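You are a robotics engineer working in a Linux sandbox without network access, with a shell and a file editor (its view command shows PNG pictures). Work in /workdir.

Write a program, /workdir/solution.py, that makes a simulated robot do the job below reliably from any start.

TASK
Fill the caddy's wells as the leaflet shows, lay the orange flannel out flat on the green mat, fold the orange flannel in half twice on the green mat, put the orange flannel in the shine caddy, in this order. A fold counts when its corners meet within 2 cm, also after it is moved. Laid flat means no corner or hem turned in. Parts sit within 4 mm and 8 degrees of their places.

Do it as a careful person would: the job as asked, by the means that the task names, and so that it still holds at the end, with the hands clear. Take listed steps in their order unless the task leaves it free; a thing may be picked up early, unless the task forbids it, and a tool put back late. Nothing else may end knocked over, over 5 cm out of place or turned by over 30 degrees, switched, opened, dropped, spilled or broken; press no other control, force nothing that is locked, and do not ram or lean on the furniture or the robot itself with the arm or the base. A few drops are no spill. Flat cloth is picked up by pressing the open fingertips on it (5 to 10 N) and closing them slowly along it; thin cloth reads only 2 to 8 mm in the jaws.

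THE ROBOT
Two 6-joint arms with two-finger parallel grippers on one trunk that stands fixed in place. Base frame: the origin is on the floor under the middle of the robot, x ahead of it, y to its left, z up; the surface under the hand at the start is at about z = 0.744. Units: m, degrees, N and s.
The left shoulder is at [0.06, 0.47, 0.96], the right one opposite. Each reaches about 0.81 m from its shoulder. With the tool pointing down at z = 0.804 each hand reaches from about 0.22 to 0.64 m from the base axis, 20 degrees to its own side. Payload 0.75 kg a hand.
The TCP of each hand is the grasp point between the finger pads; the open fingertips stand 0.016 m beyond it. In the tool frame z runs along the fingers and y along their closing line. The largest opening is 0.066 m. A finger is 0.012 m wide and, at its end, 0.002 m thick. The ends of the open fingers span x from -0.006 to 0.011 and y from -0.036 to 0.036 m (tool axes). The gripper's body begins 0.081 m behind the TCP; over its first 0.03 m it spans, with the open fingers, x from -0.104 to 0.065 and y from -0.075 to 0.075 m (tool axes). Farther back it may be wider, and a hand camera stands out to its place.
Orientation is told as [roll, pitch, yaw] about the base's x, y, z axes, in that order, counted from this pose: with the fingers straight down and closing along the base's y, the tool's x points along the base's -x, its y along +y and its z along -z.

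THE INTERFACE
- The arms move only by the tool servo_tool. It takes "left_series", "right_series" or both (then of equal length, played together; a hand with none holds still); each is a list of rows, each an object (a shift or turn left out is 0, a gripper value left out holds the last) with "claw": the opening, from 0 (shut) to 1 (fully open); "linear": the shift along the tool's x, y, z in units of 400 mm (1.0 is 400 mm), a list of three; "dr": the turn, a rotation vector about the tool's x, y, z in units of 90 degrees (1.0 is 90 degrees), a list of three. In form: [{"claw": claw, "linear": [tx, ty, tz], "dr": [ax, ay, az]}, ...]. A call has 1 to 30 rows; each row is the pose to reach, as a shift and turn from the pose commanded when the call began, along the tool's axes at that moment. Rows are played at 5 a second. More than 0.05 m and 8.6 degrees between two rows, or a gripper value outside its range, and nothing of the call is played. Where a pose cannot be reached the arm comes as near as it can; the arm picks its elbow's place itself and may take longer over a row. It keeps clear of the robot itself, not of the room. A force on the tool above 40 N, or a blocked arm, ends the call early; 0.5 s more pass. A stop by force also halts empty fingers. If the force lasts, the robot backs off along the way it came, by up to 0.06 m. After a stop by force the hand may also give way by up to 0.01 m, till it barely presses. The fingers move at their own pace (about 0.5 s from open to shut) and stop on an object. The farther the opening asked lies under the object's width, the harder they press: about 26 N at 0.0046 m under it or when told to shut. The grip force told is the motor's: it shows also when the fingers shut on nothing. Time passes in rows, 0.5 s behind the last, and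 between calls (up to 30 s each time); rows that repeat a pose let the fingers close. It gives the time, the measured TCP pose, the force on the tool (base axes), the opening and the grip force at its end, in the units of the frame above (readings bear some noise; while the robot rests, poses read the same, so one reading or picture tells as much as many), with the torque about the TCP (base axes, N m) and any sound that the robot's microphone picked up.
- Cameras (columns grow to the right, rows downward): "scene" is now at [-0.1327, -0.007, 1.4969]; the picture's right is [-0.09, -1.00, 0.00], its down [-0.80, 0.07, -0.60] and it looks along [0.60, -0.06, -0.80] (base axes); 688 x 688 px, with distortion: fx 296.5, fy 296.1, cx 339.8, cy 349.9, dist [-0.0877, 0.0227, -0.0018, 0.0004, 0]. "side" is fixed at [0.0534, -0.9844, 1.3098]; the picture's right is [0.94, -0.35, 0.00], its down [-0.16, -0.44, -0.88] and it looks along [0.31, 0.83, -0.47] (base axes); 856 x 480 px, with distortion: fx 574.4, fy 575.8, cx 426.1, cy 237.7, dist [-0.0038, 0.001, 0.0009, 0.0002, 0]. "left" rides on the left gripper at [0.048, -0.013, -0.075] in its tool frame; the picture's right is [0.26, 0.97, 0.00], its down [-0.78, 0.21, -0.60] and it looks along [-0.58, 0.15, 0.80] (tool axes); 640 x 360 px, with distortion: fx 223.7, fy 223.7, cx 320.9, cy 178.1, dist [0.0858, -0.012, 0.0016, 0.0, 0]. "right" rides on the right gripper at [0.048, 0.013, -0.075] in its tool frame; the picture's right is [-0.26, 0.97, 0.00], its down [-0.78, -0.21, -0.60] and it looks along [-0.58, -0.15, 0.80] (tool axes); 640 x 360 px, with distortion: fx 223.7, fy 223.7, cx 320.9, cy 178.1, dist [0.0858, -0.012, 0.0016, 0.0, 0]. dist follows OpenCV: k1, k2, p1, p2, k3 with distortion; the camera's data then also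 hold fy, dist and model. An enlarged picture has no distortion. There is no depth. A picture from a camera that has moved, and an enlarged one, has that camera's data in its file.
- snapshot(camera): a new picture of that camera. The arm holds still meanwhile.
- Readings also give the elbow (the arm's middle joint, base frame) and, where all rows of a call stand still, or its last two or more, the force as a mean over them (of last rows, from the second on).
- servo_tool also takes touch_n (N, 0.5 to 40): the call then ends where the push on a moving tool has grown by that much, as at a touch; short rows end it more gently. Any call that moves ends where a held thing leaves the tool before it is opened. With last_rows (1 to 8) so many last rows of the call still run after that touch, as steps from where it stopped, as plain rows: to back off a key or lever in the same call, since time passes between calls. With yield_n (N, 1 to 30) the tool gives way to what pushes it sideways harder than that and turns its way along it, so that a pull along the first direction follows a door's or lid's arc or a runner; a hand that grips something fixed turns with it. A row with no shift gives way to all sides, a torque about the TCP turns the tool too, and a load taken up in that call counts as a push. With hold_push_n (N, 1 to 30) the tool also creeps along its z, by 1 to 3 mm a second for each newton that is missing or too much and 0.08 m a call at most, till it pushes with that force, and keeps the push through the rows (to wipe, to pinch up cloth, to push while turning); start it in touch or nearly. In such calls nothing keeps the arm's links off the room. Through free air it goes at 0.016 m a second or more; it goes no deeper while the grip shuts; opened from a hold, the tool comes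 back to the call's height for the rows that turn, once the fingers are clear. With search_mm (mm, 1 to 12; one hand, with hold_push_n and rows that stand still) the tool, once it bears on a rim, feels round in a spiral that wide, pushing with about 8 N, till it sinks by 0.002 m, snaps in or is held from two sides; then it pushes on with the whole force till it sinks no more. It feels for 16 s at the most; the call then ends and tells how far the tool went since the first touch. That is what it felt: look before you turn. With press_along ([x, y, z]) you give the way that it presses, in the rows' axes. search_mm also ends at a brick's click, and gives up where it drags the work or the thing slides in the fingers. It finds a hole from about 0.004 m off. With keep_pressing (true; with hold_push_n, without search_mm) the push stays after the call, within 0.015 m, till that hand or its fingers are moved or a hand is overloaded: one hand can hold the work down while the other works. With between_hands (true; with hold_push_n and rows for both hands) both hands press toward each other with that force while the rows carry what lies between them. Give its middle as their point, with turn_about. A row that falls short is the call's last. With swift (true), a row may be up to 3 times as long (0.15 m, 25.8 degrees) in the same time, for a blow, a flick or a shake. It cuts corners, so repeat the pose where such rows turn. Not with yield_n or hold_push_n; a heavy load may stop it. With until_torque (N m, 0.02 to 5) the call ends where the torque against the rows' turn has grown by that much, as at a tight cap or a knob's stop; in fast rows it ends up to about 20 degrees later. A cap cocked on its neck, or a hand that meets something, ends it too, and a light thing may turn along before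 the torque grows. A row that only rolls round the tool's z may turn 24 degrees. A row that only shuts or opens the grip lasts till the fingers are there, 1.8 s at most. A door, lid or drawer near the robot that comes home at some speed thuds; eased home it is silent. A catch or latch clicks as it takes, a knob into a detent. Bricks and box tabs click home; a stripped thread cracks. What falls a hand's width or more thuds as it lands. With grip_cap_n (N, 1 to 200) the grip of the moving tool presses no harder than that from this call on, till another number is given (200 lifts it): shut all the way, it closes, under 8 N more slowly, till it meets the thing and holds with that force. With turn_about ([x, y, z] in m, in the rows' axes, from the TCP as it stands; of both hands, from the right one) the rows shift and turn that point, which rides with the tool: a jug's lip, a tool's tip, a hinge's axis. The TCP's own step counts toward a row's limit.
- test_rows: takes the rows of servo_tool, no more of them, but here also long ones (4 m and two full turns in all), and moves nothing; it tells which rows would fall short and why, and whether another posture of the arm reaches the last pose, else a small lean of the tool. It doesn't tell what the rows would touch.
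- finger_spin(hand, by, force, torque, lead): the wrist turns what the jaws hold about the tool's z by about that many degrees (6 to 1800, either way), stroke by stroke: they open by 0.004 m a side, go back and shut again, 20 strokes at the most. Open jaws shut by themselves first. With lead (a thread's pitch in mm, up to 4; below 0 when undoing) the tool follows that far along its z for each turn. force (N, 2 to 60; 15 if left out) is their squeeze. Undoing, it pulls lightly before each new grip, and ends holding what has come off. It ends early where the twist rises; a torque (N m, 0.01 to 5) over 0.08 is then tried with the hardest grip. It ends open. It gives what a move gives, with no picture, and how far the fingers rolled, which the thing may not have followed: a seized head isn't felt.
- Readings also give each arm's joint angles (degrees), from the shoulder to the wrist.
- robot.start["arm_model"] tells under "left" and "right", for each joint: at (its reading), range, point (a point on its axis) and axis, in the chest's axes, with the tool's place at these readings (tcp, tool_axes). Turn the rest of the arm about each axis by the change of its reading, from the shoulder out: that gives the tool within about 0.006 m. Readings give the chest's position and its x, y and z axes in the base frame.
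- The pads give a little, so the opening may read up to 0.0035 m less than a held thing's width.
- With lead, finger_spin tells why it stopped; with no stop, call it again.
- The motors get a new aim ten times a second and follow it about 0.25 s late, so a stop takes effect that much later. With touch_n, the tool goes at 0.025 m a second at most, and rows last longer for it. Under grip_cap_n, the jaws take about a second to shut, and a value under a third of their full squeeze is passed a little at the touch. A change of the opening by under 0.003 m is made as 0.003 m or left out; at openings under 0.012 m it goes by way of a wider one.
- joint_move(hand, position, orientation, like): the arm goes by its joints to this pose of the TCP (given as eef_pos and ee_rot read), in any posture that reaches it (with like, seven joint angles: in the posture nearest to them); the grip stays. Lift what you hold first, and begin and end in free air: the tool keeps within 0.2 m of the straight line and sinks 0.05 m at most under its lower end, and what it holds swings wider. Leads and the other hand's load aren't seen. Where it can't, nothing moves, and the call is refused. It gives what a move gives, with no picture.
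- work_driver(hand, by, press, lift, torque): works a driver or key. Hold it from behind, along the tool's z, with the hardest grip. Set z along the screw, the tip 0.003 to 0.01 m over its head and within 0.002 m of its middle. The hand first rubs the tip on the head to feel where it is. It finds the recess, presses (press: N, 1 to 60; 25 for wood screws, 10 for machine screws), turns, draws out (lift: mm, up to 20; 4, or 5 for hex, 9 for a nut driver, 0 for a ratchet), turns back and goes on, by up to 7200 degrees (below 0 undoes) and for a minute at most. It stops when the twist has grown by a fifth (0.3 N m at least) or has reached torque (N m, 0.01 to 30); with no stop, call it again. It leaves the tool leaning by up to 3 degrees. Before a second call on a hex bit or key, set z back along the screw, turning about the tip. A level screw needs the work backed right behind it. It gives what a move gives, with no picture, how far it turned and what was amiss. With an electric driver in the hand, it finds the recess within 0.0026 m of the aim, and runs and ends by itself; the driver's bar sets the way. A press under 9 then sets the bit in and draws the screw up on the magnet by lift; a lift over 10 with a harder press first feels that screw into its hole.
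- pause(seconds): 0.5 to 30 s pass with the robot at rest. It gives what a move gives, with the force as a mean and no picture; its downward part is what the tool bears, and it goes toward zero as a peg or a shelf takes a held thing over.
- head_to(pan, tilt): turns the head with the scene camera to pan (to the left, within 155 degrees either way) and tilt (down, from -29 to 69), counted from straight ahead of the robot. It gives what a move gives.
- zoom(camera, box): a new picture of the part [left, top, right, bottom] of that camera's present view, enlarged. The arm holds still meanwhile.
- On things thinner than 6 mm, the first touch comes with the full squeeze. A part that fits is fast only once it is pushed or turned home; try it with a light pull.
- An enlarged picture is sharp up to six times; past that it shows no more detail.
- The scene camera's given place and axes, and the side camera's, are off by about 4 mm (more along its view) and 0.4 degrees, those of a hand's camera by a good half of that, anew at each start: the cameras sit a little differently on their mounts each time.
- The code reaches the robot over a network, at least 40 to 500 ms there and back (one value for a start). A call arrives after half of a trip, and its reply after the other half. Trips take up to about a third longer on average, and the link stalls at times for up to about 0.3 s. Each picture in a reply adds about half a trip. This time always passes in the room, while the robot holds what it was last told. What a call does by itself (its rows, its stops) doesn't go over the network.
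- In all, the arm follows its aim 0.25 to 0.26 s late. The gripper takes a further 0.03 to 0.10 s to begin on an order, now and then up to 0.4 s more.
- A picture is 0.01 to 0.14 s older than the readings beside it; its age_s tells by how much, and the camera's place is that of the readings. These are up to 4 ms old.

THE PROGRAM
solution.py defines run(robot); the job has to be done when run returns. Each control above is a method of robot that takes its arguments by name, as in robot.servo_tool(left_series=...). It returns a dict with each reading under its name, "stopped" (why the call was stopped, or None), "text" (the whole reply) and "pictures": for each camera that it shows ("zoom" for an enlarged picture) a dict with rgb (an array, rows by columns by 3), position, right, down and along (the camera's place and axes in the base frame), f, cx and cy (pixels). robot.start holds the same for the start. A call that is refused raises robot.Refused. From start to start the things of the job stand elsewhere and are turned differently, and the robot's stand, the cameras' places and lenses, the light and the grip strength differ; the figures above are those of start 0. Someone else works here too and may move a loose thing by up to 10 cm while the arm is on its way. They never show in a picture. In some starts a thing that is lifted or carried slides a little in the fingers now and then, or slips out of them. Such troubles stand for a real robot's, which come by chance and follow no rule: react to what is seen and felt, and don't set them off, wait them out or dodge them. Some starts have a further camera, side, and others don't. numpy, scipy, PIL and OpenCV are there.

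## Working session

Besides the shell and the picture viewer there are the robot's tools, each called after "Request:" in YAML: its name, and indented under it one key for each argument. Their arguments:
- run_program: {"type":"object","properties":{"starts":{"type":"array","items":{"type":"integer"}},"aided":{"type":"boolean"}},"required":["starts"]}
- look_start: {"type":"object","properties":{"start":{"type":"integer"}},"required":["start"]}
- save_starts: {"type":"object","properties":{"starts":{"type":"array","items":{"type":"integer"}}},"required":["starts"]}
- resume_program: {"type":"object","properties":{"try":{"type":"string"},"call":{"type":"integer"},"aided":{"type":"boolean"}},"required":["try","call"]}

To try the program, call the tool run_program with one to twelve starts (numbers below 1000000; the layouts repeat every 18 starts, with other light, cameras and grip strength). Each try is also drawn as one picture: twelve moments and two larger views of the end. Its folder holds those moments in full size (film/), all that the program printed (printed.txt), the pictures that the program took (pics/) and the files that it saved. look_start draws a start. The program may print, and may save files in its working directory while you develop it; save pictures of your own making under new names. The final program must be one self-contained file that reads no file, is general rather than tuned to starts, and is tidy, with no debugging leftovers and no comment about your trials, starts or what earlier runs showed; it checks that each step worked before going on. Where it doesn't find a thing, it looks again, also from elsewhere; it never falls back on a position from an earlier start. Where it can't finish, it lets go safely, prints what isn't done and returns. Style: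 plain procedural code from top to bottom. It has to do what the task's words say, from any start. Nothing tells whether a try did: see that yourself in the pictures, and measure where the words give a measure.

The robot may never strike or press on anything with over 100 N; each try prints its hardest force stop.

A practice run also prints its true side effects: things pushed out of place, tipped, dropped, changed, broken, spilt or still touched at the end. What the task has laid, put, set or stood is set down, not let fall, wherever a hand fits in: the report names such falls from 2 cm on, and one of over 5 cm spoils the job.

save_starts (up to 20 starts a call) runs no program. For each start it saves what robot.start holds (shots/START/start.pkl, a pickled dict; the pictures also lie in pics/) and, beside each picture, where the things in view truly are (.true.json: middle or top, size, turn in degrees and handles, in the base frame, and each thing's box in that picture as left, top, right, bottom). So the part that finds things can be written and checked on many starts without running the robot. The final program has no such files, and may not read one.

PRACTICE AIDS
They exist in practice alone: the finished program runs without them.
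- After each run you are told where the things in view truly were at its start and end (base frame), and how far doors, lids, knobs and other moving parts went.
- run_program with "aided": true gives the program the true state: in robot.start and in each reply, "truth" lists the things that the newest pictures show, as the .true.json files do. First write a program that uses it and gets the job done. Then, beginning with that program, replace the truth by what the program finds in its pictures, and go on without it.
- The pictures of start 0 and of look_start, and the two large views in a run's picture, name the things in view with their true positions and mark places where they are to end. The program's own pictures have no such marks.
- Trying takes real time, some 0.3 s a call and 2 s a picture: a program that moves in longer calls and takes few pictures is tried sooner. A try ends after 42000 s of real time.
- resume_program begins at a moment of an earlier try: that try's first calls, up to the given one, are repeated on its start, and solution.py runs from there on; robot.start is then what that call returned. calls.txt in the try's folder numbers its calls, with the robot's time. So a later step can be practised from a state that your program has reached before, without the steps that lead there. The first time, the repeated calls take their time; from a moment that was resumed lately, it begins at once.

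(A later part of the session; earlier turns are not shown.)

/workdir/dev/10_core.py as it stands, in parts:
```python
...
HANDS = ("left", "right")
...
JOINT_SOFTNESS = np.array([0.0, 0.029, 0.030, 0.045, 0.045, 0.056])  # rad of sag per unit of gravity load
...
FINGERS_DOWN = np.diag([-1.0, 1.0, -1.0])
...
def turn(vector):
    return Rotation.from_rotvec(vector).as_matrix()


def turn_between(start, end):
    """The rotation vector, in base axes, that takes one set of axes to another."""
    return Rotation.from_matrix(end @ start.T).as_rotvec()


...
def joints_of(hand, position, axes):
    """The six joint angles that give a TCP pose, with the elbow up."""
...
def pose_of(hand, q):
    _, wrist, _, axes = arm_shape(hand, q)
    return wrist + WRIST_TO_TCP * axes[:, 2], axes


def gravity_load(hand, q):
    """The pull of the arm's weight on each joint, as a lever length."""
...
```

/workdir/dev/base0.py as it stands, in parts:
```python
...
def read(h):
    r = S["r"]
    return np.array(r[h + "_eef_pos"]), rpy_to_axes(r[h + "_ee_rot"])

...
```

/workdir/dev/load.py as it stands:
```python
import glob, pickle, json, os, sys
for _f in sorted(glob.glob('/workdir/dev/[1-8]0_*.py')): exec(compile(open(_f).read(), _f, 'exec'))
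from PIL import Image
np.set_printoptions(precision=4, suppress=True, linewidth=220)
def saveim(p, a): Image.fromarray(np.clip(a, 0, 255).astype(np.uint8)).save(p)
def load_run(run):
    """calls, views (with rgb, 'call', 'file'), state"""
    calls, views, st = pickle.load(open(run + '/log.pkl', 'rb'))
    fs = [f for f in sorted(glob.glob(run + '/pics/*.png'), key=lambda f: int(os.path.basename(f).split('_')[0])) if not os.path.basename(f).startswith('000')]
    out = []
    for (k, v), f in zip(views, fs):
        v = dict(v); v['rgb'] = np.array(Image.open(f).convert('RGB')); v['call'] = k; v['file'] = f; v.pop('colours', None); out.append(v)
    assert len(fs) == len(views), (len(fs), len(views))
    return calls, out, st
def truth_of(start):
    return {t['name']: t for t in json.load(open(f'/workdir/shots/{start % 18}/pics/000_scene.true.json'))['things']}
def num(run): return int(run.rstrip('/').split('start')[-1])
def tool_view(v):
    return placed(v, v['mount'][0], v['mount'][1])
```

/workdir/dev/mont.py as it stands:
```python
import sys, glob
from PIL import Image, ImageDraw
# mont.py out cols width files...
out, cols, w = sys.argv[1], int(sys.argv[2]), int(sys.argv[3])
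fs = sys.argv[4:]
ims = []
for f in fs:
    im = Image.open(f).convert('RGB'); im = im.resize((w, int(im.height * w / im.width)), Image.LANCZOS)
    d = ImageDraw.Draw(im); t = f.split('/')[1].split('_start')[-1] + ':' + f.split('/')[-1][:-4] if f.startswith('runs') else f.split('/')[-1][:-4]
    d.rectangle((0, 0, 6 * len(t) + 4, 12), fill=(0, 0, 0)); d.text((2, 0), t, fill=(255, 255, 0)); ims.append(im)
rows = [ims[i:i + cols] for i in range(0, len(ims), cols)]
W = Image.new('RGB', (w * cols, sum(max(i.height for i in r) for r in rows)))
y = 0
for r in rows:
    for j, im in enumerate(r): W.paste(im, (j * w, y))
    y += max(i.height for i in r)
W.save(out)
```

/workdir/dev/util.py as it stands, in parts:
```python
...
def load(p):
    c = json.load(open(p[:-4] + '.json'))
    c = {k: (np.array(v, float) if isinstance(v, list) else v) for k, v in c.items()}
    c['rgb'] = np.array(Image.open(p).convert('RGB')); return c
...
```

```bash
cd /workdir && cat dev/e3.py; cat dev/e2.py | head -80; python3 -c "
import json
for t in json.load(open('shots/0/pics/000_scene.true.json'))['things']: print(t)
"; ls runs
```

```text
def run(robot):
    begin(robot)
    m = np.array(thing("green mat")["top"])
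    park(HANDS); show("left"); show("right")
    scene_view()
    state["mat"] = np.array([m[0], m[1], 0.0]); state["caddy"] = state["mat"] + [-0.01, -0.325, 0]
    scene_zoom(corners_of(state["mat"], (MAT_HALF + 0.03, MAT_HALF + 0.03), MAT_Z))
    scene_zoom(corners_of(state["caddy"], CADDY_HALF + 0.03, DECK_Z))
    scene_zoom(corners_of(state["mat"] + [-0.05, 0.35, 0], (0.17, 0.21), DECK_Z))
    for hand in HANDS:
        for k, look in enumerate(LOOKOUTS[hand]):
            p, R = lookout(hand, *look)
            if k == 0: move(hand, at_height(p, 1.0), R, swing=True, step=0.045)
            move(hand, p, R, swing=True, step=0.04); show(hand)
            hand_view(hand)
            if k == 3:
                for i in range(4): settle([hand], tolerance=0.0003, tries=1); show(hand, "  settle")
                reset_aim(hand); show(hand, "  reset")
        for w in (0.066, 0.044, 0.022, 0.0):
            set_jaws({hand: w}, 2); show(hand)
            hand_view(hand)
        set_jaws({hand: 0.066}, 2)
        hand_view(hand, (200, 60, 440, 195))
        park([hand])
    dump()

def run(robot):
    begin(robot)
    S["scene"] = robot.start["pictures"]["scene"]
    mat = np.array(thing("green mat")["top"])
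    c = np.array(thing("orange flannel")["centre"])
    jump("right", [0.25, -0.75, 1.05], DOWN)
    h = "left"
    R = orient(h, c, radial(h, c), 5)
    jump(h, [c[0], c[1], 0.9], R)
    move(h, [c[0], c[1], 0.81]); show(h)
    call("snapshot", camera=h)
    move(h, [c[0], c[1], 0.745], step=0.005, touch_n=6); show(h, "touch")
    call("snapshot", camera=h)
    zoom_at(c, 0.15); cloth()
    p, _ = read(h)
    S["cmd"][h] = (p, R)
    rows = [{"claw": float(v)} for v in np.linspace(0.9, 0, 10)] + [{"claw": 0}] * 2
    call("servo_tool", left_series=rows, hold_push_n=6); show(h, "closed")
    call("snapshot", camera=h)
    move(h, p + [0, 0, 0.1], step=0.02); show(h)
    zoom_at(c + [0,0,0.05], 0.18); cloth()
    move(h, p + [-0.05, 0, 0.3], step=0.03); show(h)
    zoom_at(c + [-0.05,0,0.2], 0.22); cloth()
    q = np.array([mat[0] - 0.03, mat[1] + 0.05, 1.05])
    move(h, q, orient(h, q, radial(h, q), 10)); show(h)
    zoom_at(q - [0, 0, 0.12], 0.22); cloth()
    call("pause", seconds=2)
    zoom_at(q - [0, 0, 0.12], 0.22); cloth()
    q[2] = 0.79
    move(h, q, step=0.02); show(h)
    move(h, q, claw=1, hold=3)
    move(h, q + [0, 0, 0.15])
    jump("left", [0.25, 0.75, 1.05], DOWN)
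    zoom_at(mat, 0.2); cloth()
    save()
{'name': 'wax tin', 'centre': [0.269, 0.388, 0.753], 'size': [0.056, 0.056, 0.027], 'yaw': 8.0, 'tilt': 0, 'foot_top_z': [0.74, 0.767], 'box': [176, 395, 199, 417]}
{'name': 'dauber', 'centre': [0.312, 0.091, 0.779], 'size': [0.028, 0.028, 0.078], 'yaw': -24.0, 'tilt': 0, 'foot_top_z': [0.74, 0.818], 'box': [287, 372, 298, 391]}
{'name': 'cream jar', 'centre': [0.444, 0.328, 0.764], 'size': [0.044, 0.044, 0.048], 'yaw': 154.0, 'tilt': 0, 'foot_top_z': [0.74, 0.788], 'box': [208, 343, 227, 363]}
{'name': 'edge dye bottle', 'centre': [0.325, 0.207, 0.777], 'size': [0.033, 0.033, 0.075], 'yaw': -17.0, 'tilt': 0, 'foot_top_z': [0.74, 0.815], 'box': [244, 370, 260, 391]}
{'name': 'orange flannel', 'centre': [0.436, 0.156, 0.757], 'corners': [[0.343, 0.207, 0.759], [0.437, 0.058, 0.741], [0.505, 0.1, 0.753], [0.442, 0.235, 0.774]], 'top_z': 0.786, 'own_corners': [[0.471, 0.136, 0.741], [0.437, 0.058, 0.741], [0.481, 0.072, 0.742], [0.361, 0.2, 0.741]], 'lies_open': 0.32, 'box': [243, 331, 303, 381]}
{'name': 'green mat', 'top': [0.395, -0.135, 0.744], 'size': [0.36, 0.36], 'yaw': -90.0}
{'name': 'caddy', 'top': [0.425, -0.46, 0.746], 'size': [0.23, 0.195], 'yaw': -90.0}
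{'name': 'steel shank', 'centre': [0.33, 0.473, 0.76], 'size': [0.067, 0.015, 0.004], 'yaw': 0.0, 'tilt': 0, 'foot_top_z': [0.758, 0.761], 'box': [157, 378, 168, 399]}
{'name': 'heel dowel', 'centre': [0.423, 0.475, 0.769], 'size': [0.008, 0.008, 0.04], 'yaw': 0.0, 'tilt': 0, 'foot_top_z': [0.749, 0.789], 'box': [165, 357, 171, 364]}
002_start0
003_start15
003_start6
003_start8
004_start6
005_start10
005_start14
005_start18
005_start23
005_start34
005_start4
```

View /workdir/start0/pics/000_side.png

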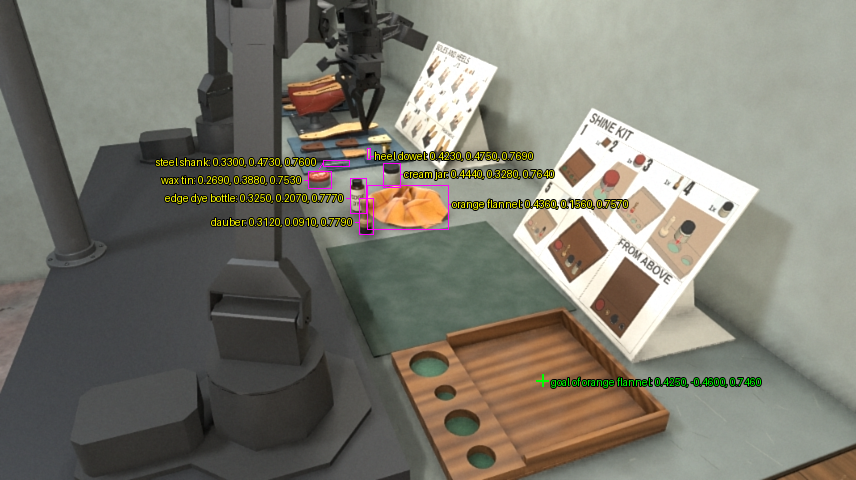

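View /workdir/runs/004_start6/film.png

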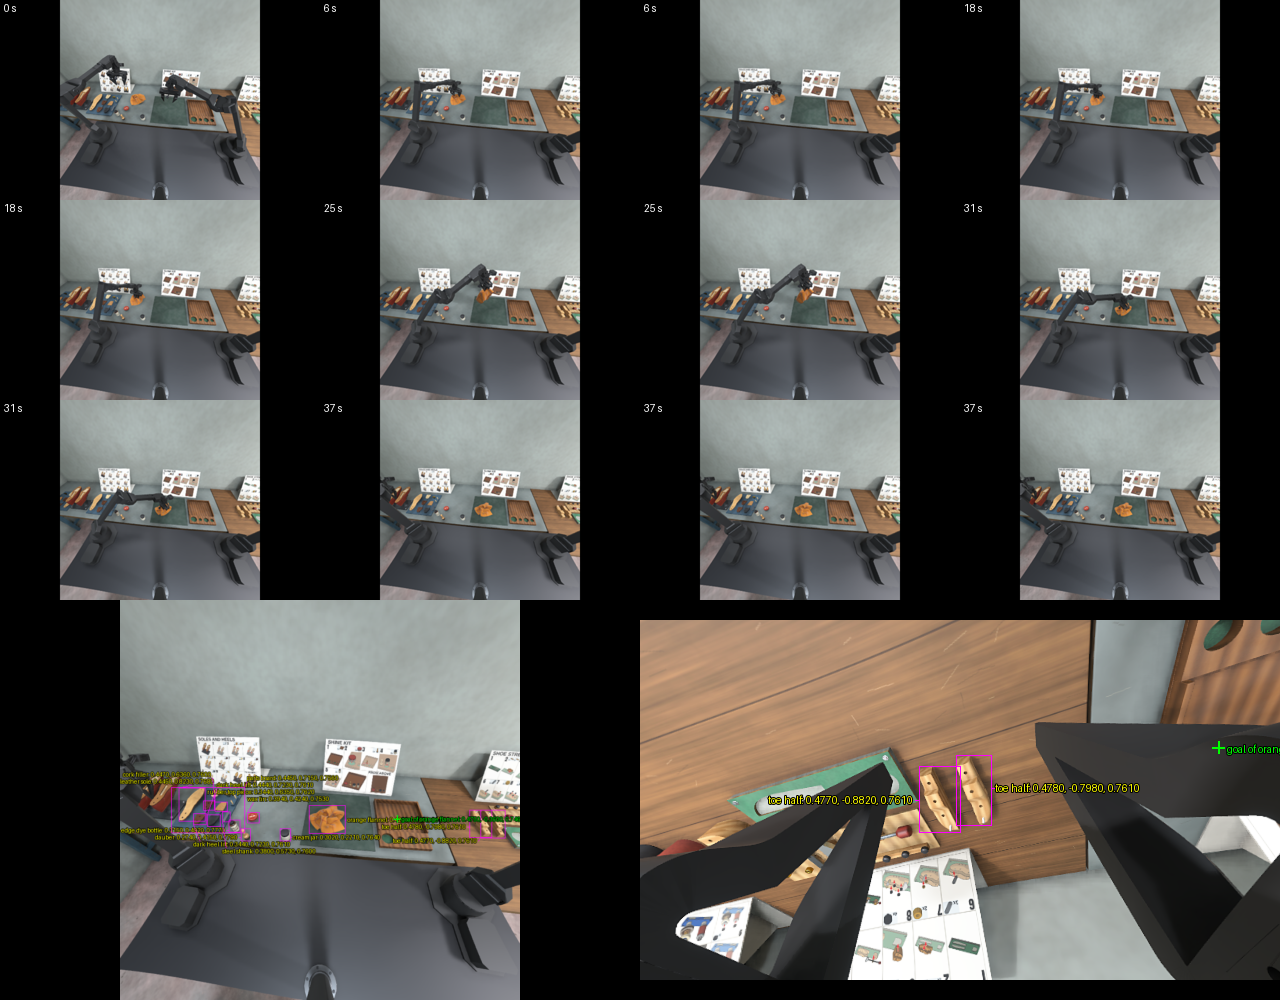

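```bash
cd /workdir && ls runs/004_start6/pics/*.png && cat runs/004_start6/printed.txt | cut -c1-400 | tail -30; python3 dev/mont.py pics/m.png 3 500 runs/004_start6/pics/*zoom.png
```

```text
runs/004_start6/pics/000_left.png
runs/004_start6/pics/000_right.png
runs/004_start6/pics/000_scene.png
runs/004_start6/pics/000_side.png
runs/004_start6/pics/005_left.png
runs/004_start6/pics/007_left.png
runs/004_start6/pics/008_zoom.png
runs/004_start6/pics/011_left.png
runs/004_start6/pics/013_zoom.png
runs/004_start6/pics/015_zoom.png
runs/004_start6/pics/018_zoom.png
runs/004_start6/pics/020_zoom.png
runs/004_start6/pics/027_zoom.png
```

View /workdir/pics/m.png

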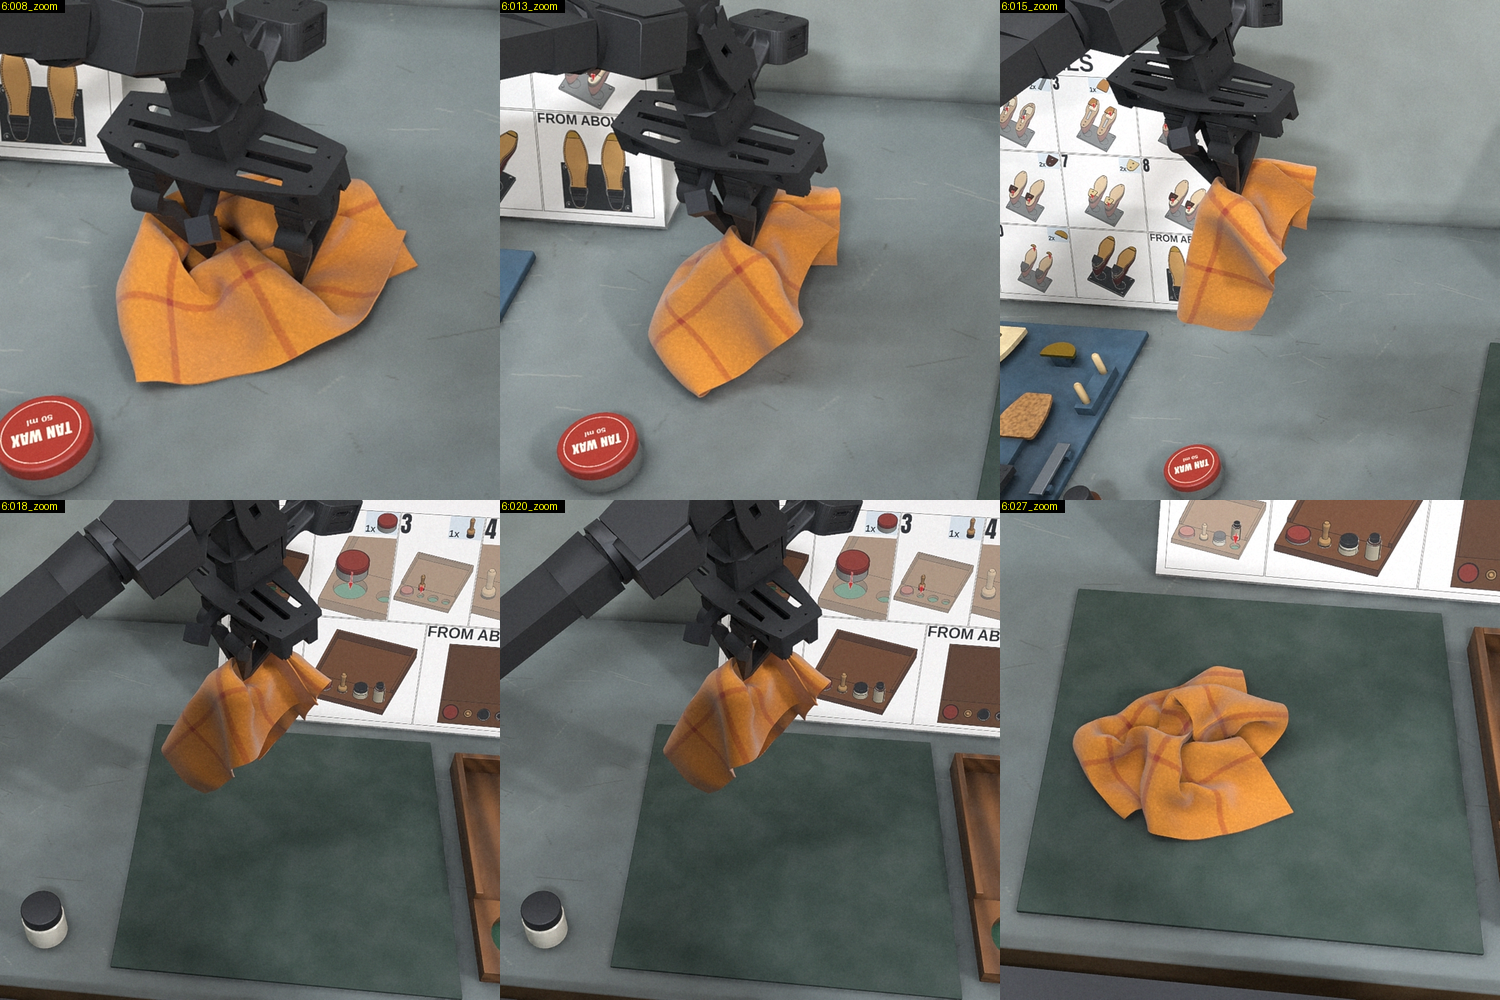

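```bash
cd /workdir && grep -l "FRICTION\|sag\|going" dev/t*.py; cat dev/t8.py | head -50; head -40 runs/005_start4/log.txt; python3 - <<'E'
exec(open('dev/load.py').read())
for s in range(18):
    t=truth_of(s); print(s, t['green mat']['top'][:2], t['orange flannel']['centre'][:2], t['orange flannel']['lies_open'])
calls,views,st=load_run('runs/005_start4')
for c in calls[:8]: print(c[0], {k:(len(v) if isinstance(v,list) else v) for k,v in c[1].items()}, list(c[2].keys()) if c is calls[0] else '')
E
```

```text
exec(open('dev/load.py').read())
calls,views,st=load_run('runs/005_start4')
z=[v for v in views if v.get('hand') and 'dist' not in v]
for v,uv in zip(z,([(140,129),(137,186),(131,126),(528,227),(503,275)],[(510,137),(513,194),(519,134),(121,232),(145,276)])):
    print(v['mount'][0]); print(on_level(tool_view(v),uv,.016))
# finger outline by stereo between openings (right hand, +y finger and -y finger)
r=[v for v in views if v.get('hand')=='right' and 'dist' in v][-4:]
print([calls[v['call']-2][2]['right_grip_width'] for v in r])
for run in sorted(glob.glob('runs/005*')):
    calls,views,st=load_run(run)
    a,b=spot_mat(views[0]),spot_caddy(views[0]); 
    if a is None or b is None: print(run,a,b); continue
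    res=fit_survey(views[1:3],a,b)
    print(run[-7:],a-st['mat'],b-st['caddy'],'|',state['mat']-st['mat'],state['caddy']-st['caddy'],state['scene errors'],len(res),np.median(abs(res)).round(2),(abs(res)>1.5).sum())
3 t7  left [0.2806 0.624  1.0572] miss [-0.6 -0.9 -2.8] [-0.2 -0.  -0.4] F [5.1, 3.5, 2.9] w 0.066 0.2
3 t7  right [ 0.2807 -0.6219  1.0584] miss [-0.5  3.  -1.6] [0.1 0.2 0.8] F [6.0, -3.1, 3.1] w 0.066 0.0
9 t14  left [0.5219 0.1639 0.92  ] miss [-3.1 -1.1 -0. ] [ 0.1  0.1 -0. ] F [11.6, -6.8, 1.4] w 0.066 0.0
11 t16  left [0.3844 0.1832 0.9299] miss [-0.6 -1.8 -0.1] [-0.1  0.1  0.2] F [7.3, -6.3, -0.7] w 0.066 0.0
13 t19  left [0.4736 0.0367 0.8915] miss [-0.7  0.   1.5] [-0.1 -0.1  0. ] F [-8.1, 9.1, 0.1] w 0.066 0.1
15 t21  left [0.4338 0.022  0.9037] miss [ 0.8 -1.4  3.7] [-0.3 -0.2  0.2] F [-0.7, 1.8, -2.9] w 0.066 0.0
17 t22   settle left [0.4326 0.0228 0.9   ] miss [-0.4 -0.6  0. ] [-0.2  0.   0.3] F [10.7, -13.3, 0.5] w 0.066 0.0
18 t23   settle left [0.4327 0.0236 0.8991] miss [-0.3  0.2 -0.9] [ 0.  -0.1 -0.3] F [-1.5, 1.8, -0.1] w 0.066 0.0
19 t24   settle left [0.4332 0.0232 0.9016] miss [ 0.2 -0.2  1.6] [ 0.1 -0.1 -0.3] F [-10.7, 13.4, -1.9] w 0.066 0.0
20 t24   settle left [0.4327 0.023  0.9015] miss [-0.3 -0.4  1.5] [0.1 0.1 0.1] F [5.0, -3.5, 0.8] w 0.066 0.0
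21 t26   reset left [0.4321 0.0227 0.8977] miss [-0.9 -0.7 -2.3] [-0.1  0.3  0.2] F [12.0, -13.9, 0.6] w 0.066 0.0
22 t27  left [0.2941 0.0152 0.911 ] miss [-0.9  0.2  1. ] [ 0.1  0.2 -0.2] F [5.2, -7.9, -1.8] w 0.066 0.0
24 t29  left [ 0.425  -0.0671  0.9224] miss [ 1.1 -1.   2.4] [-0.3 -0.2  0.2] F [-9.7, 13.4, -2.0] w 0.066 0.1
26 t31  left [ 0.3187 -0.0492  0.9458] miss [-0.7  3.5 -4.2] [0.7 0.2 0.1] F [7.9, -12.9, -0.5] w 0.066 0.0
28 t34  left [ 0.3826 -0.1162  0.8952] miss [2.4 0.  5.2] [-0.6 -0.3 -0. ] F [-7.7, 14.0, -0.6] w 0.066 0.0
30 t36  left [ 0.383  -0.1167  0.8951] miss [ 2.8 -0.5  5.1] [-0.7 -0.4  0.1] F [-6.9, 12.7, 0.8] w 0.066 0.1
32 t38  left [ 0.3833 -0.1172  0.8955] miss [ 3.1 -1.   5.5] [-0.8 -0.4  0.1] F [-7.6, 14.2, -0.4] w 0.0439 0.0
34 t39  left [ 0.3834 -0.1174  0.8954] miss [ 3.2 -1.2  5.4] [-0.8 -0.4  0.1] F [-5.5, 11.8, 0.0] w 0.0224 0.1
36 t40  left [ 0.3835 -0.1177  0.8955] miss [ 3.3 -1.5  5.5] [-0.9 -0.5  0.1] F [-1.7, 3.0, 1.6] w 0.0 22.1
43 t54  right [ 0.3934 -0.5153  0.8882] miss [-1.6 -0.3 -1.8] [0.2 0.7 0.2] F [0.4, -1.1, 3.5] w 0.066 0.1
45 t58  right [ 0.5462 -0.5426  0.9096] miss [ 1.2  2.4 -0.4] [-0.  -0.2 -0.3] F [-9.0, 1.2, 0.5] w 0.066 0.1
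47 t61  right [ 0.3542 -0.2958  0.8903] miss [-0.8 -0.8  0.3] [ 0.1  0.  -0.2] F [7.6, 3.8, -1.4] w 0.066 0.0
49 t63  right [ 0.4939 -0.1342  0.9014] miss [-1.1  0.8  1.4] [ 0.1  0.4 -0.2] F [-9.7, -7.8, -0.9] w 0.066 0.1
51 t64   settle right [ 0.4947 -0.1356  0.896 ] miss [-0.3 -0.6 -4. ] [-0.3  0.   0.2] F [0.0, -0.2, 0.9] w 0.066 0.1
52 t65   settle right [ 0.4941 -0.1349  0.8992] miss [-0.9  0.1 -0.8] [-0.1  0.3  0.1] F [0.6, -0.4, -5.6] w 0.066 0.0
53 t66   settle right [ 0.4959 -0.1338  0.9032] miss [0.9 1.2 3.2] [ 0.4 -0.6  0.1] F [12.4, 9.9, -0.4] w 0.066 0.0
54 t67   settle right [ 0.4951 -0.1346  0.9029] miss [0.1 0.4 2.9] [ 0.1 -0.2  0.1] F [-7.2, -5.1, -0.5] w 0.066 0.1
55 t68   reset right [ 0.4951 -0.1347  0.9031] miss [0.1 0.3 3.1] [ 0.  -0.2  0. ] F [-7.0, -5.2, 0.7] w 0.066 0.2
56 t71  right [ 0.4242 -0.2335  0.8898] miss [-0.8  1.5 -0.2] [ 0.  -0.2  0.2] F [8.4, 5.1, -1.7] w 0.066 0.0
58 t73  right [ 0.4652 -0.1153  0.9409] miss [ 0.2 -0.3  0.9] [ 0.2 -0.1  0.1] F [-11.1, -11.0, -1.9] w 0.066 0.0
60 t76  right [ 0.4642 -0.1346  0.8999] miss [-0.8  0.4 -0.1] [-0.2 -0.   0.4] F [10.6, 9.0, -2.2] w 0.066 0.0
62 t78  right [ 0.3732 -0.3245  0.8918] miss [-1.8  0.5  1.8] [ 0.2 -0.2  0.1] F [5.9, 3.6, -1.6] w 0.066 0.1
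64 t80  right [ 0.3724 -0.3254  0.8917] miss [-2.6 -0.4  1.7] [ 0.  -0.5  0.3] F [6.9, 3.1, -2.4] w 0.066 0.1
66 t81  right [ 0.372  -0.3256  0.8915] miss [-3.  -0.6  1.5] [-0.  -0.3  0.4] F [3.3, 2.0, -1.9] w 0.0442 0.1
68 t83  right [ 0.3726 -0.3245  0.8922] miss [-2.4  0.5  2.2] [ 0.3 -0.5  0.4] F [6.8, 5.0, -1.7] w 0.0224 0.0
70 t84  right [ 0.372  -0.3251  0.8918] miss [-3.  -0.1  1.8] [ 0.2 -0.3  0.2] F [3.5, 2.0, -1.7] w 0.0 22.2
0 [0.395, -0.135] [0.436, 0.156] 0.32
1 [0.495, -0.135] [0.636, 0.19] 0.37
2 [0.445, -0.135] [0.531, 0.164] 0.37
3 [0.445, -0.085] [0.579, 0.285] 0.35
4 [0.495, -0.135] [0.635, 0.192] 0.29
5 [0.445, 0.065] [0.593, 0.403] 0.32
6 [0.445, -0.035] [0.558, 0.342] 0.31
7 [0.445, -0.135] [0.548, 0.2] 0.32
8 [0.445, -0.035] [0.556, 0.33] 0.39
9 [0.445, 0.065] [0.589, 0.411] 0.34
10 [0.495, -0.135] [0.651, 0.185] 0.3
11 [0.445, 0.015] [0.534, 0.423] 0.29
12 [0.395, -0.085] [0.496, 0.279] 0.29
13 [0.445, -0.085] [0.583, 0.25] 0.28
14 [0.345, 0.065] [0.476, 0.44] 0.37
15 [0.445, 0.015] [0.549, 0.348] 0.3
16 [0.495, 0.015] [0.623, 0.375] 0.3
17 [0.495, -0.135] [0.558, 0.2] 0.32
joint_move {'hand': 'left', 'position': 3, 'orientation': 3, 'like': 7} ['stopped', 'clock', 'left_eef_pos', 'left_ee_rot', 'left_wrist_force', 'left_ft_torque', 'left_grip_width', 'left_finger_force', 'left_joint angles', 'left_elbow', 'right_eef_pos', 'right_ee_rot', 'right_wrist_force', 'right_ft_torque', 'right_grip_width', 'right_finger_force', 'right_joint angles', 'right_elbow', 'chest position', 'chest axes', 'head pan, tilt', 'truth']
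joint_move {'hand': 'right', 'position': 3, 'orientation': 3, 'like': 7} 
servo_tool {'left_series': 24, 'right_series': 24} 
snapshot {'camera': 'scene'} 
zoom {'camera': 'scene', 'box': 4} 
zoom {'camera': 'scene', 'box': 4} 
zoom {'camera': 'scene', 'box': 4} 
servo_tool {'left_series': 15} 
```

```bash
cd /workdir && cat >> dev/load.py <<'E'
def replay_aims(calls):
    """commanded pose per hand after each call (valid while no stops)"""
    aim={}; out=[]
    for name,args,rep in calls:
        if name=='joint_move':
            aim[args['hand']]=(np.array(args['position']),Rotation.from_euler('xyz',args['orientation'],degrees=True).as_matrix()@FINGERS_DOWN)
        if name=='servo_tool':
            for h in HANDS:
                if h+'_series' in args and h in aim:
                    r=args[h+'_series'][-1]; p,R=aim[h]
                    aim[h]=(p+R@np.array(r.get('linear',[0,0,0]))*.4, R@turn(np.array(r.get('dr',[0,0,0]))*math.pi/2))
                    if rep['stopped'] or 'hold_push_n' in args: aim.pop(h)
        out.append(dict(aim))
    return out
def rep_pose(rep,h):
    return np.array(rep[h+'_eef_pos']),Rotation.from_euler('xyz',rep[h+'_ee_rot'],degrees=True).as_matrix()@FINGERS_DOWN
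def jac(h,q):
    p,R=pose_of(h,q); J=np.zeros((6,6))
    for i in range(6):
        p2,R2=pose_of(h,q+np.eye(6)[i]*1e-5); J[:3,i]=(p2-p)/1e-5; J[3:,i]=turn_between(R,R2)/1e-5
    return J
E
cat > dev/t13.py <<'E'
exec(open('dev/load.py').read())
for run in sorted(glob.glob('runs/005*')):
    calls,views,st=load_run(run); aims=replay_aims(calls)
    for h in HANDS:
        D=[];T=[];L=[]
        for (name,args,rep),aim in zip(calls,aims):
            if name=='servo_tool' and h+'_series' in args and h in aim:
                q=joints_of(h,*rep_pose(rep,h)); D.append(joints_of(h,*aim[h])-q); T.append(-jac(h,q).T@np.r_[rep[h+'_wrist_force'],rep[h+'_ft_torque']]); L.append(gravity_load(h,q))
        D,T,L=map(np.array,(D,T,L)); o=[]
        for i in range(6):
            A=np.c_[D[:,i],L[:,i]]; x=np.linalg.lstsq(A,T[:,i],rcond=None)[0]
            o.append('%.0f %.3f (%.2f/%.2f)'%(x[0],x[1]/x[0],(A@x-T[:,i]).std(),T[:,i].std()))
        print(run[-7:],h[0],' | '.join(o))
E
python3 dev/t13.py
```

```text
start10 l 38 0.000 (0.28/0.35) | -35 0.044 (1.11/1.25) | 175 0.032 (2.59/3.26) | -12 0.038 (0.12/0.13) | 63 -0.087 (2.52/2.64) | 14 -0.122 (0.05/0.09)
start10 r 32 0.000 (0.26/0.30) | -4 0.184 (0.77/0.78) | 218 0.034 (1.10/2.21) | 4 -0.417 (0.13/0.13) | -93 -0.072 (1.42/1.49) | 6 0.492 (0.06/0.07)
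start14 l 39 0.000 (0.32/0.37) | -14 0.095 (0.51/0.58) | 217 0.037 (1.14/2.26) | -1 -4.482 (0.13/0.14) | 15 0.294 (1.34/1.33) | 6 0.535 (0.06/0.08)
start14 r 38 0.000 (0.17/0.25) | -8 0.100 (0.90/0.94) | 235 0.024 (0.98/2.40) | 1 0.743 (0.13/0.13) | -140 -0.002 (1.67/1.77) | 4 0.107 (0.06/0.06)
start18 l 25 0.000 (0.36/0.40) | -3 0.067 (1.44/1.44) | 98 0.046 (1.78/2.57) | 8 0.412 (0.13/0.14) | -90 0.023 (1.62/1.81) | 5 0.253 (0.08/0.09)
start18 r 9 0.000 (0.25/0.28) | -17 0.053 (0.32/0.42) | 217 0.037 (0.88/2.14) | -1 0.649 (0.16/0.16) | -41 -0.094 (1.25/1.27) | 3 -1.466 (0.08/0.09)
start23 l 19 0.000 (0.24/0.25) | -15 0.089 (0.69/0.73) | 181 0.030 (1.48/2.58) | 19 0.019 (0.13/0.15) | -104 0.001 (1.54/1.66) | 4 -0.209 (0.08/0.08)
start23 r 31 0.000 (0.21/0.24) | -15 0.072 (1.09/1.11) | 218 0.027 (1.93/2.90) | -8 0.301 (0.13/0.14) | -45 -0.080 (2.18/2.22) | 10 -0.559 (0.05/0.09)
start34 l 19 0.000 (0.28/0.30) | -16 0.091 (0.70/0.78) | 175 0.033 (1.99/2.64) | 9 -0.129 (0.11/0.12) | -4 -0.995 (1.78/1.81) | 6 0.267 (0.06/0.07)
start34 r 23 0.000 (0.30/0.32) | 10 -0.037 (0.72/0.76) | 169 0.032 (1.75/2.18) | -6 0.123 (0.10/0.10) | 58 0.084 (1.53/1.60) | 8 0.486 (0.06/0.09)
_start4 l 55 0.000 (0.28/0.33) | -4 0.124 (0.96/0.98) | 17 0.004 (2.58/2.63) | 17 0.111 (0.15/0.16) | -7 1.184 (2.02/2.14) | 10 -0.202 (0.05/0.08)
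_start4 r 14 0.000 (0.25/0.27) | -1 0.933 (0.79/0.84) | 273 0.035 (1.34/2.45) | 7 -0.129 (0.13/0.13) | 29 0.253 (1.59/1.63) | 6 -0.064 (0.06/0.08)
```

```bash
cd /workdir && cat > dev/t13.py <<'E'
exec(open('dev/load.py').read())
for mode in ('pinv','three'):
  for run in sorted(glob.glob('runs/005*'))[:4]:
    calls,views,st=load_run(run); aims=replay_aims(calls)
    for h in HANDS:
        A=[];b=[]
        for (name,args,rep),aim in zip(calls,aims):
            if name=='servo_tool' and h+'_series' in args and h in aim:
                q=joints_of(h,*rep_pose(rep,h)); D=joints_of(h,*aim[h])-q; L=gravity_load(h,q); J=jac(h,q)[:3]
                if mode=='three': J[:,3:]=0
                M=-np.linalg.pinv(J.T)
                A.append(np.c_[M[:,:3]*D[:3],M[:,4]*D[4],M[:,1:3]*L[1:3]]); b.append(rep[h+'_wrist_force'])
        A=np.concatenate(A);b=np.concatenate(b); x=np.linalg.lstsq(A,b,rcond=None)[0]
        print(mode,run[-7:],h[0],x.round(1),(A@x-b).std().round(2),b.std().round(2))
E
python3 dev/t13.py; python3 - <<'E'
exec(open('dev/load.py').read())
calls,views,st=load_run('runs/005_start4'); aims=replay_aims(calls); h='left'
for k in range(13,41):
    name,args,rep=calls[k]
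    if 'left_eef_pos' not in rep: continue
    q=joints_of(h,*rep_pose(rep,h)); c=joints_of(h,*aims[k][h])
    print(k,name[:5],np.degrees(c).round(2),np.degrees(q).round(2),np.degrees(c-q+JOINT_SOFTNESS*gravity_load(h,q)).round(2),rep['left_wrist_force'],rep['left_ft_torque'])
E
```

```text
pinv start10 l [ 21.6  92.7 467.4 503.4   1.4  17.9] 4.26 8.14
pinv start10 r [ 38.   40.3 339.7  83.4   0.8  11.4] 2.45 4.85
pinv start14 l [ 37.   62.9 298.9 180.9   0.5  10.9] 1.83 4.45
pinv start14 r [ 51.9  51.1 395.7  98.5   1.3   9.2] 2.33 5.58
pinv start18 l [ 17.9  92.4 240.6 264.3   1.9   9.2] 3.73 5.59
pinv start18 r [ 12.1   3.9 339.4 132.7  -0.8  12. ] 1.89 4.17
pinv start23 l [ 19.3  80.4 308.1 202.    1.6   9.8] 2.74 5.39
pinv start23 r [ 43.8  78.9 495.2 362.9   1.8  13.4] 3.46 6.84
three start10 l [ 12.3 155.3  46.    0.    4.4   1.9] 5.86 8.14
three start10 r [ 31.   39.1 162.7   0.    1.1   6.5] 2.42 4.85
three start14 l [ 27.2  39.3 151.8  -0.    0.1   5.5] 2.42 4.45
three start14 r [ 35.5  62.4 147.7   0.    2.    3.8] 2.49 5.58
three start18 l [10.8 80.9 35.7  0.   1.5  1.3] 4.15 5.59
three start18 r [ 10.4  -3.7 188.5   0.   -0.4   6.8] 2.21 4.17
three start23 l [ 16.7  42.  139.2   0.    0.7   3.9] 3.19 5.39
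three start23 r [ 30.4  74.1 132.8   0.    1.8   3.5] 4.21 6.84
14 servo [-50.31  57.78  31.49  -0.22  82.41  19.45] [-50.15  60.    31.99  -0.03  82.61  19.67] [-0.16 -0.81  0.02 -0.16 -0.05 -0.21] [-0.7, 1.8, -2.9] [-0.02, -0.14, -0.09]
16 servo [-50.31  57.78  33.01  -0.22  81.87  20.24] [-50.15  59.88  32.91  -0.14  82.06  19.59] [-0.16 -0.69  0.63 -0.04 -0.05  0.65] [10.7, -13.3, 0.5] [0.0, 0.13, 0.09]
17 servo [-50.31  59.19  31.94   0.16  82.32  20.63] [-50.16  59.85  33.13   0.07  81.99  20.16] [-0.15  0.75 -0.66  0.13  0.47  0.48] [-1.5, 1.8, -0.1] [0.0, 0.13, 0.1]
18 servo [-50.31  59.56  31.31  -0.13  82.72  19.8 ] [-50.16  60.14  32.1    0.1   82.83  20.16] [-0.15  0.83 -0.27 -0.19  0.04 -0.36] [-10.7, 13.4, -1.9] [-0.1, -0.06, -0.03]
19 servo [-50.31  58.13  32.78  -0.28  82.07  19.38] [-50.16  60.16  32.06  -0.05  82.9   19.78] [-0.15 -0.62  1.24 -0.19 -0.69 -0.39] [5.0, -3.5, 0.8] [0.02, -0.12, -0.09]
20 joint [-50.31  58.02  32.66  -0.22  82.01  19.45] [-50.15  60.14  32.84  -0.26  82.12  19.61] [-0.16 -0.71  0.34  0.08  0.03 -0.16] [12.0, -13.9, 0.6] [0.16, 0.03, -0.14]
21 servo [-62.86  29.16  85.     0.02  38.58  16.89] [-62.68  30.95  84.75  -0.35  39.46  17.73] [-0.19 -0.68  0.76  0.4  -0.58 -0.82] [5.2, -7.9, -1.8] [0.03, 0.03, -0.09]
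23 servo [-55.65  58.91  31.73   0.04  62.32   3.76] [-55.83  59.7   32.49   0.1   62.44   4.  ] [ 0.17  0.73 -0.2  -0.05  0.19 -0.24] [-9.7, 13.4, -2.0] [-0.05, -0.03, -0.12]
25 servo [-63.78  52.34  33.88  -0.13  81.81 -34.  ] [-63.55  54.13  35.17   0.1   81.39 -33.61] [-0.23 -0.41 -0.76 -0.29  0.59 -0.4 ] [7.9, -12.9, -0.5] [-0.02, -0.13, -0.15]
27 servo [-61.38  61.52  33.99   0.29  51.98 -91.7 ] [-61.14  61.8   35.41  -0.16  52.09 -91.07] [-0.24  1.28 -0.85  0.34  0.16 -0.7 ] [-7.7, 14.0, -0.6] [0.11, 0.09, -0.06]
29 servo [-61.38  61.52  33.99   0.29  51.98 -91.7 ] [-61.15  61.92  35.24  -0.08  52.04 -91.21] [-0.23  1.16 -0.68  0.27  0.2  -0.56] [-6.9, 12.7, 0.8] [0.07, 0.07, -0.09]
31 servo [-61.38  61.52  33.99   0.29  51.98 -91.7 ] [-61.14  62.    35.03  -0.08  52.06 -91.21] [-0.24  1.08 -0.48  0.27  0.19 -0.56] [-7.6, 14.2, -0.4] [-0.01, 0.01, -0.01]
33 servo [-61.38  61.52  33.99   0.29  51.98 -91.7 ] [-61.15  62.07  34.91  -0.08  52.11 -91.21] [-0.24  1.01 -0.35  0.26  0.14 -0.56] [-5.5, 11.8, 0.0] [0.12, 0.07, -0.06]
35 servo [-61.38  61.52  33.99   0.29  51.98 -91.7 ] [-61.15  62.08  34.91  -0.07  52.   -91.22] [-0.23  1.   -0.35  0.26  0.25 -0.55] [-1.7, 3.0, 1.6] [0.11, 0.11, -0.02]
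37 servo [-61.38  61.52  33.99   0.29  51.98 -91.7 ] [-61.19  62.24  34.43   0.27  52.43 -91.31] [-0.19  0.84  0.13 -0.09 -0.18 -0.46] [-3.5, 5.9, 1.1] [0.11, 0.08, -0.11]
39 servo [23.13 -3.77 95.24  0.18 87.59  0.41] [22.84 -2.86 95.44  0.1  87.52  0.14] [ 0.29 -0.47  0.31  0.08  0.18  0.27] [5.9, 1.5, 2.5] [-0.01, -0.12, 0.12]
40 servo [35.18 -6.82 96.68  0.18 89.25  0.41] [34.9  -5.85 96.79  0.1  89.46  0.3 ] [ 0.27 -0.58  0.41  0.08 -0.11  0.1 ] [6.0, 3.5, 2.7] [-0.01, -0.11, 0.05]
```

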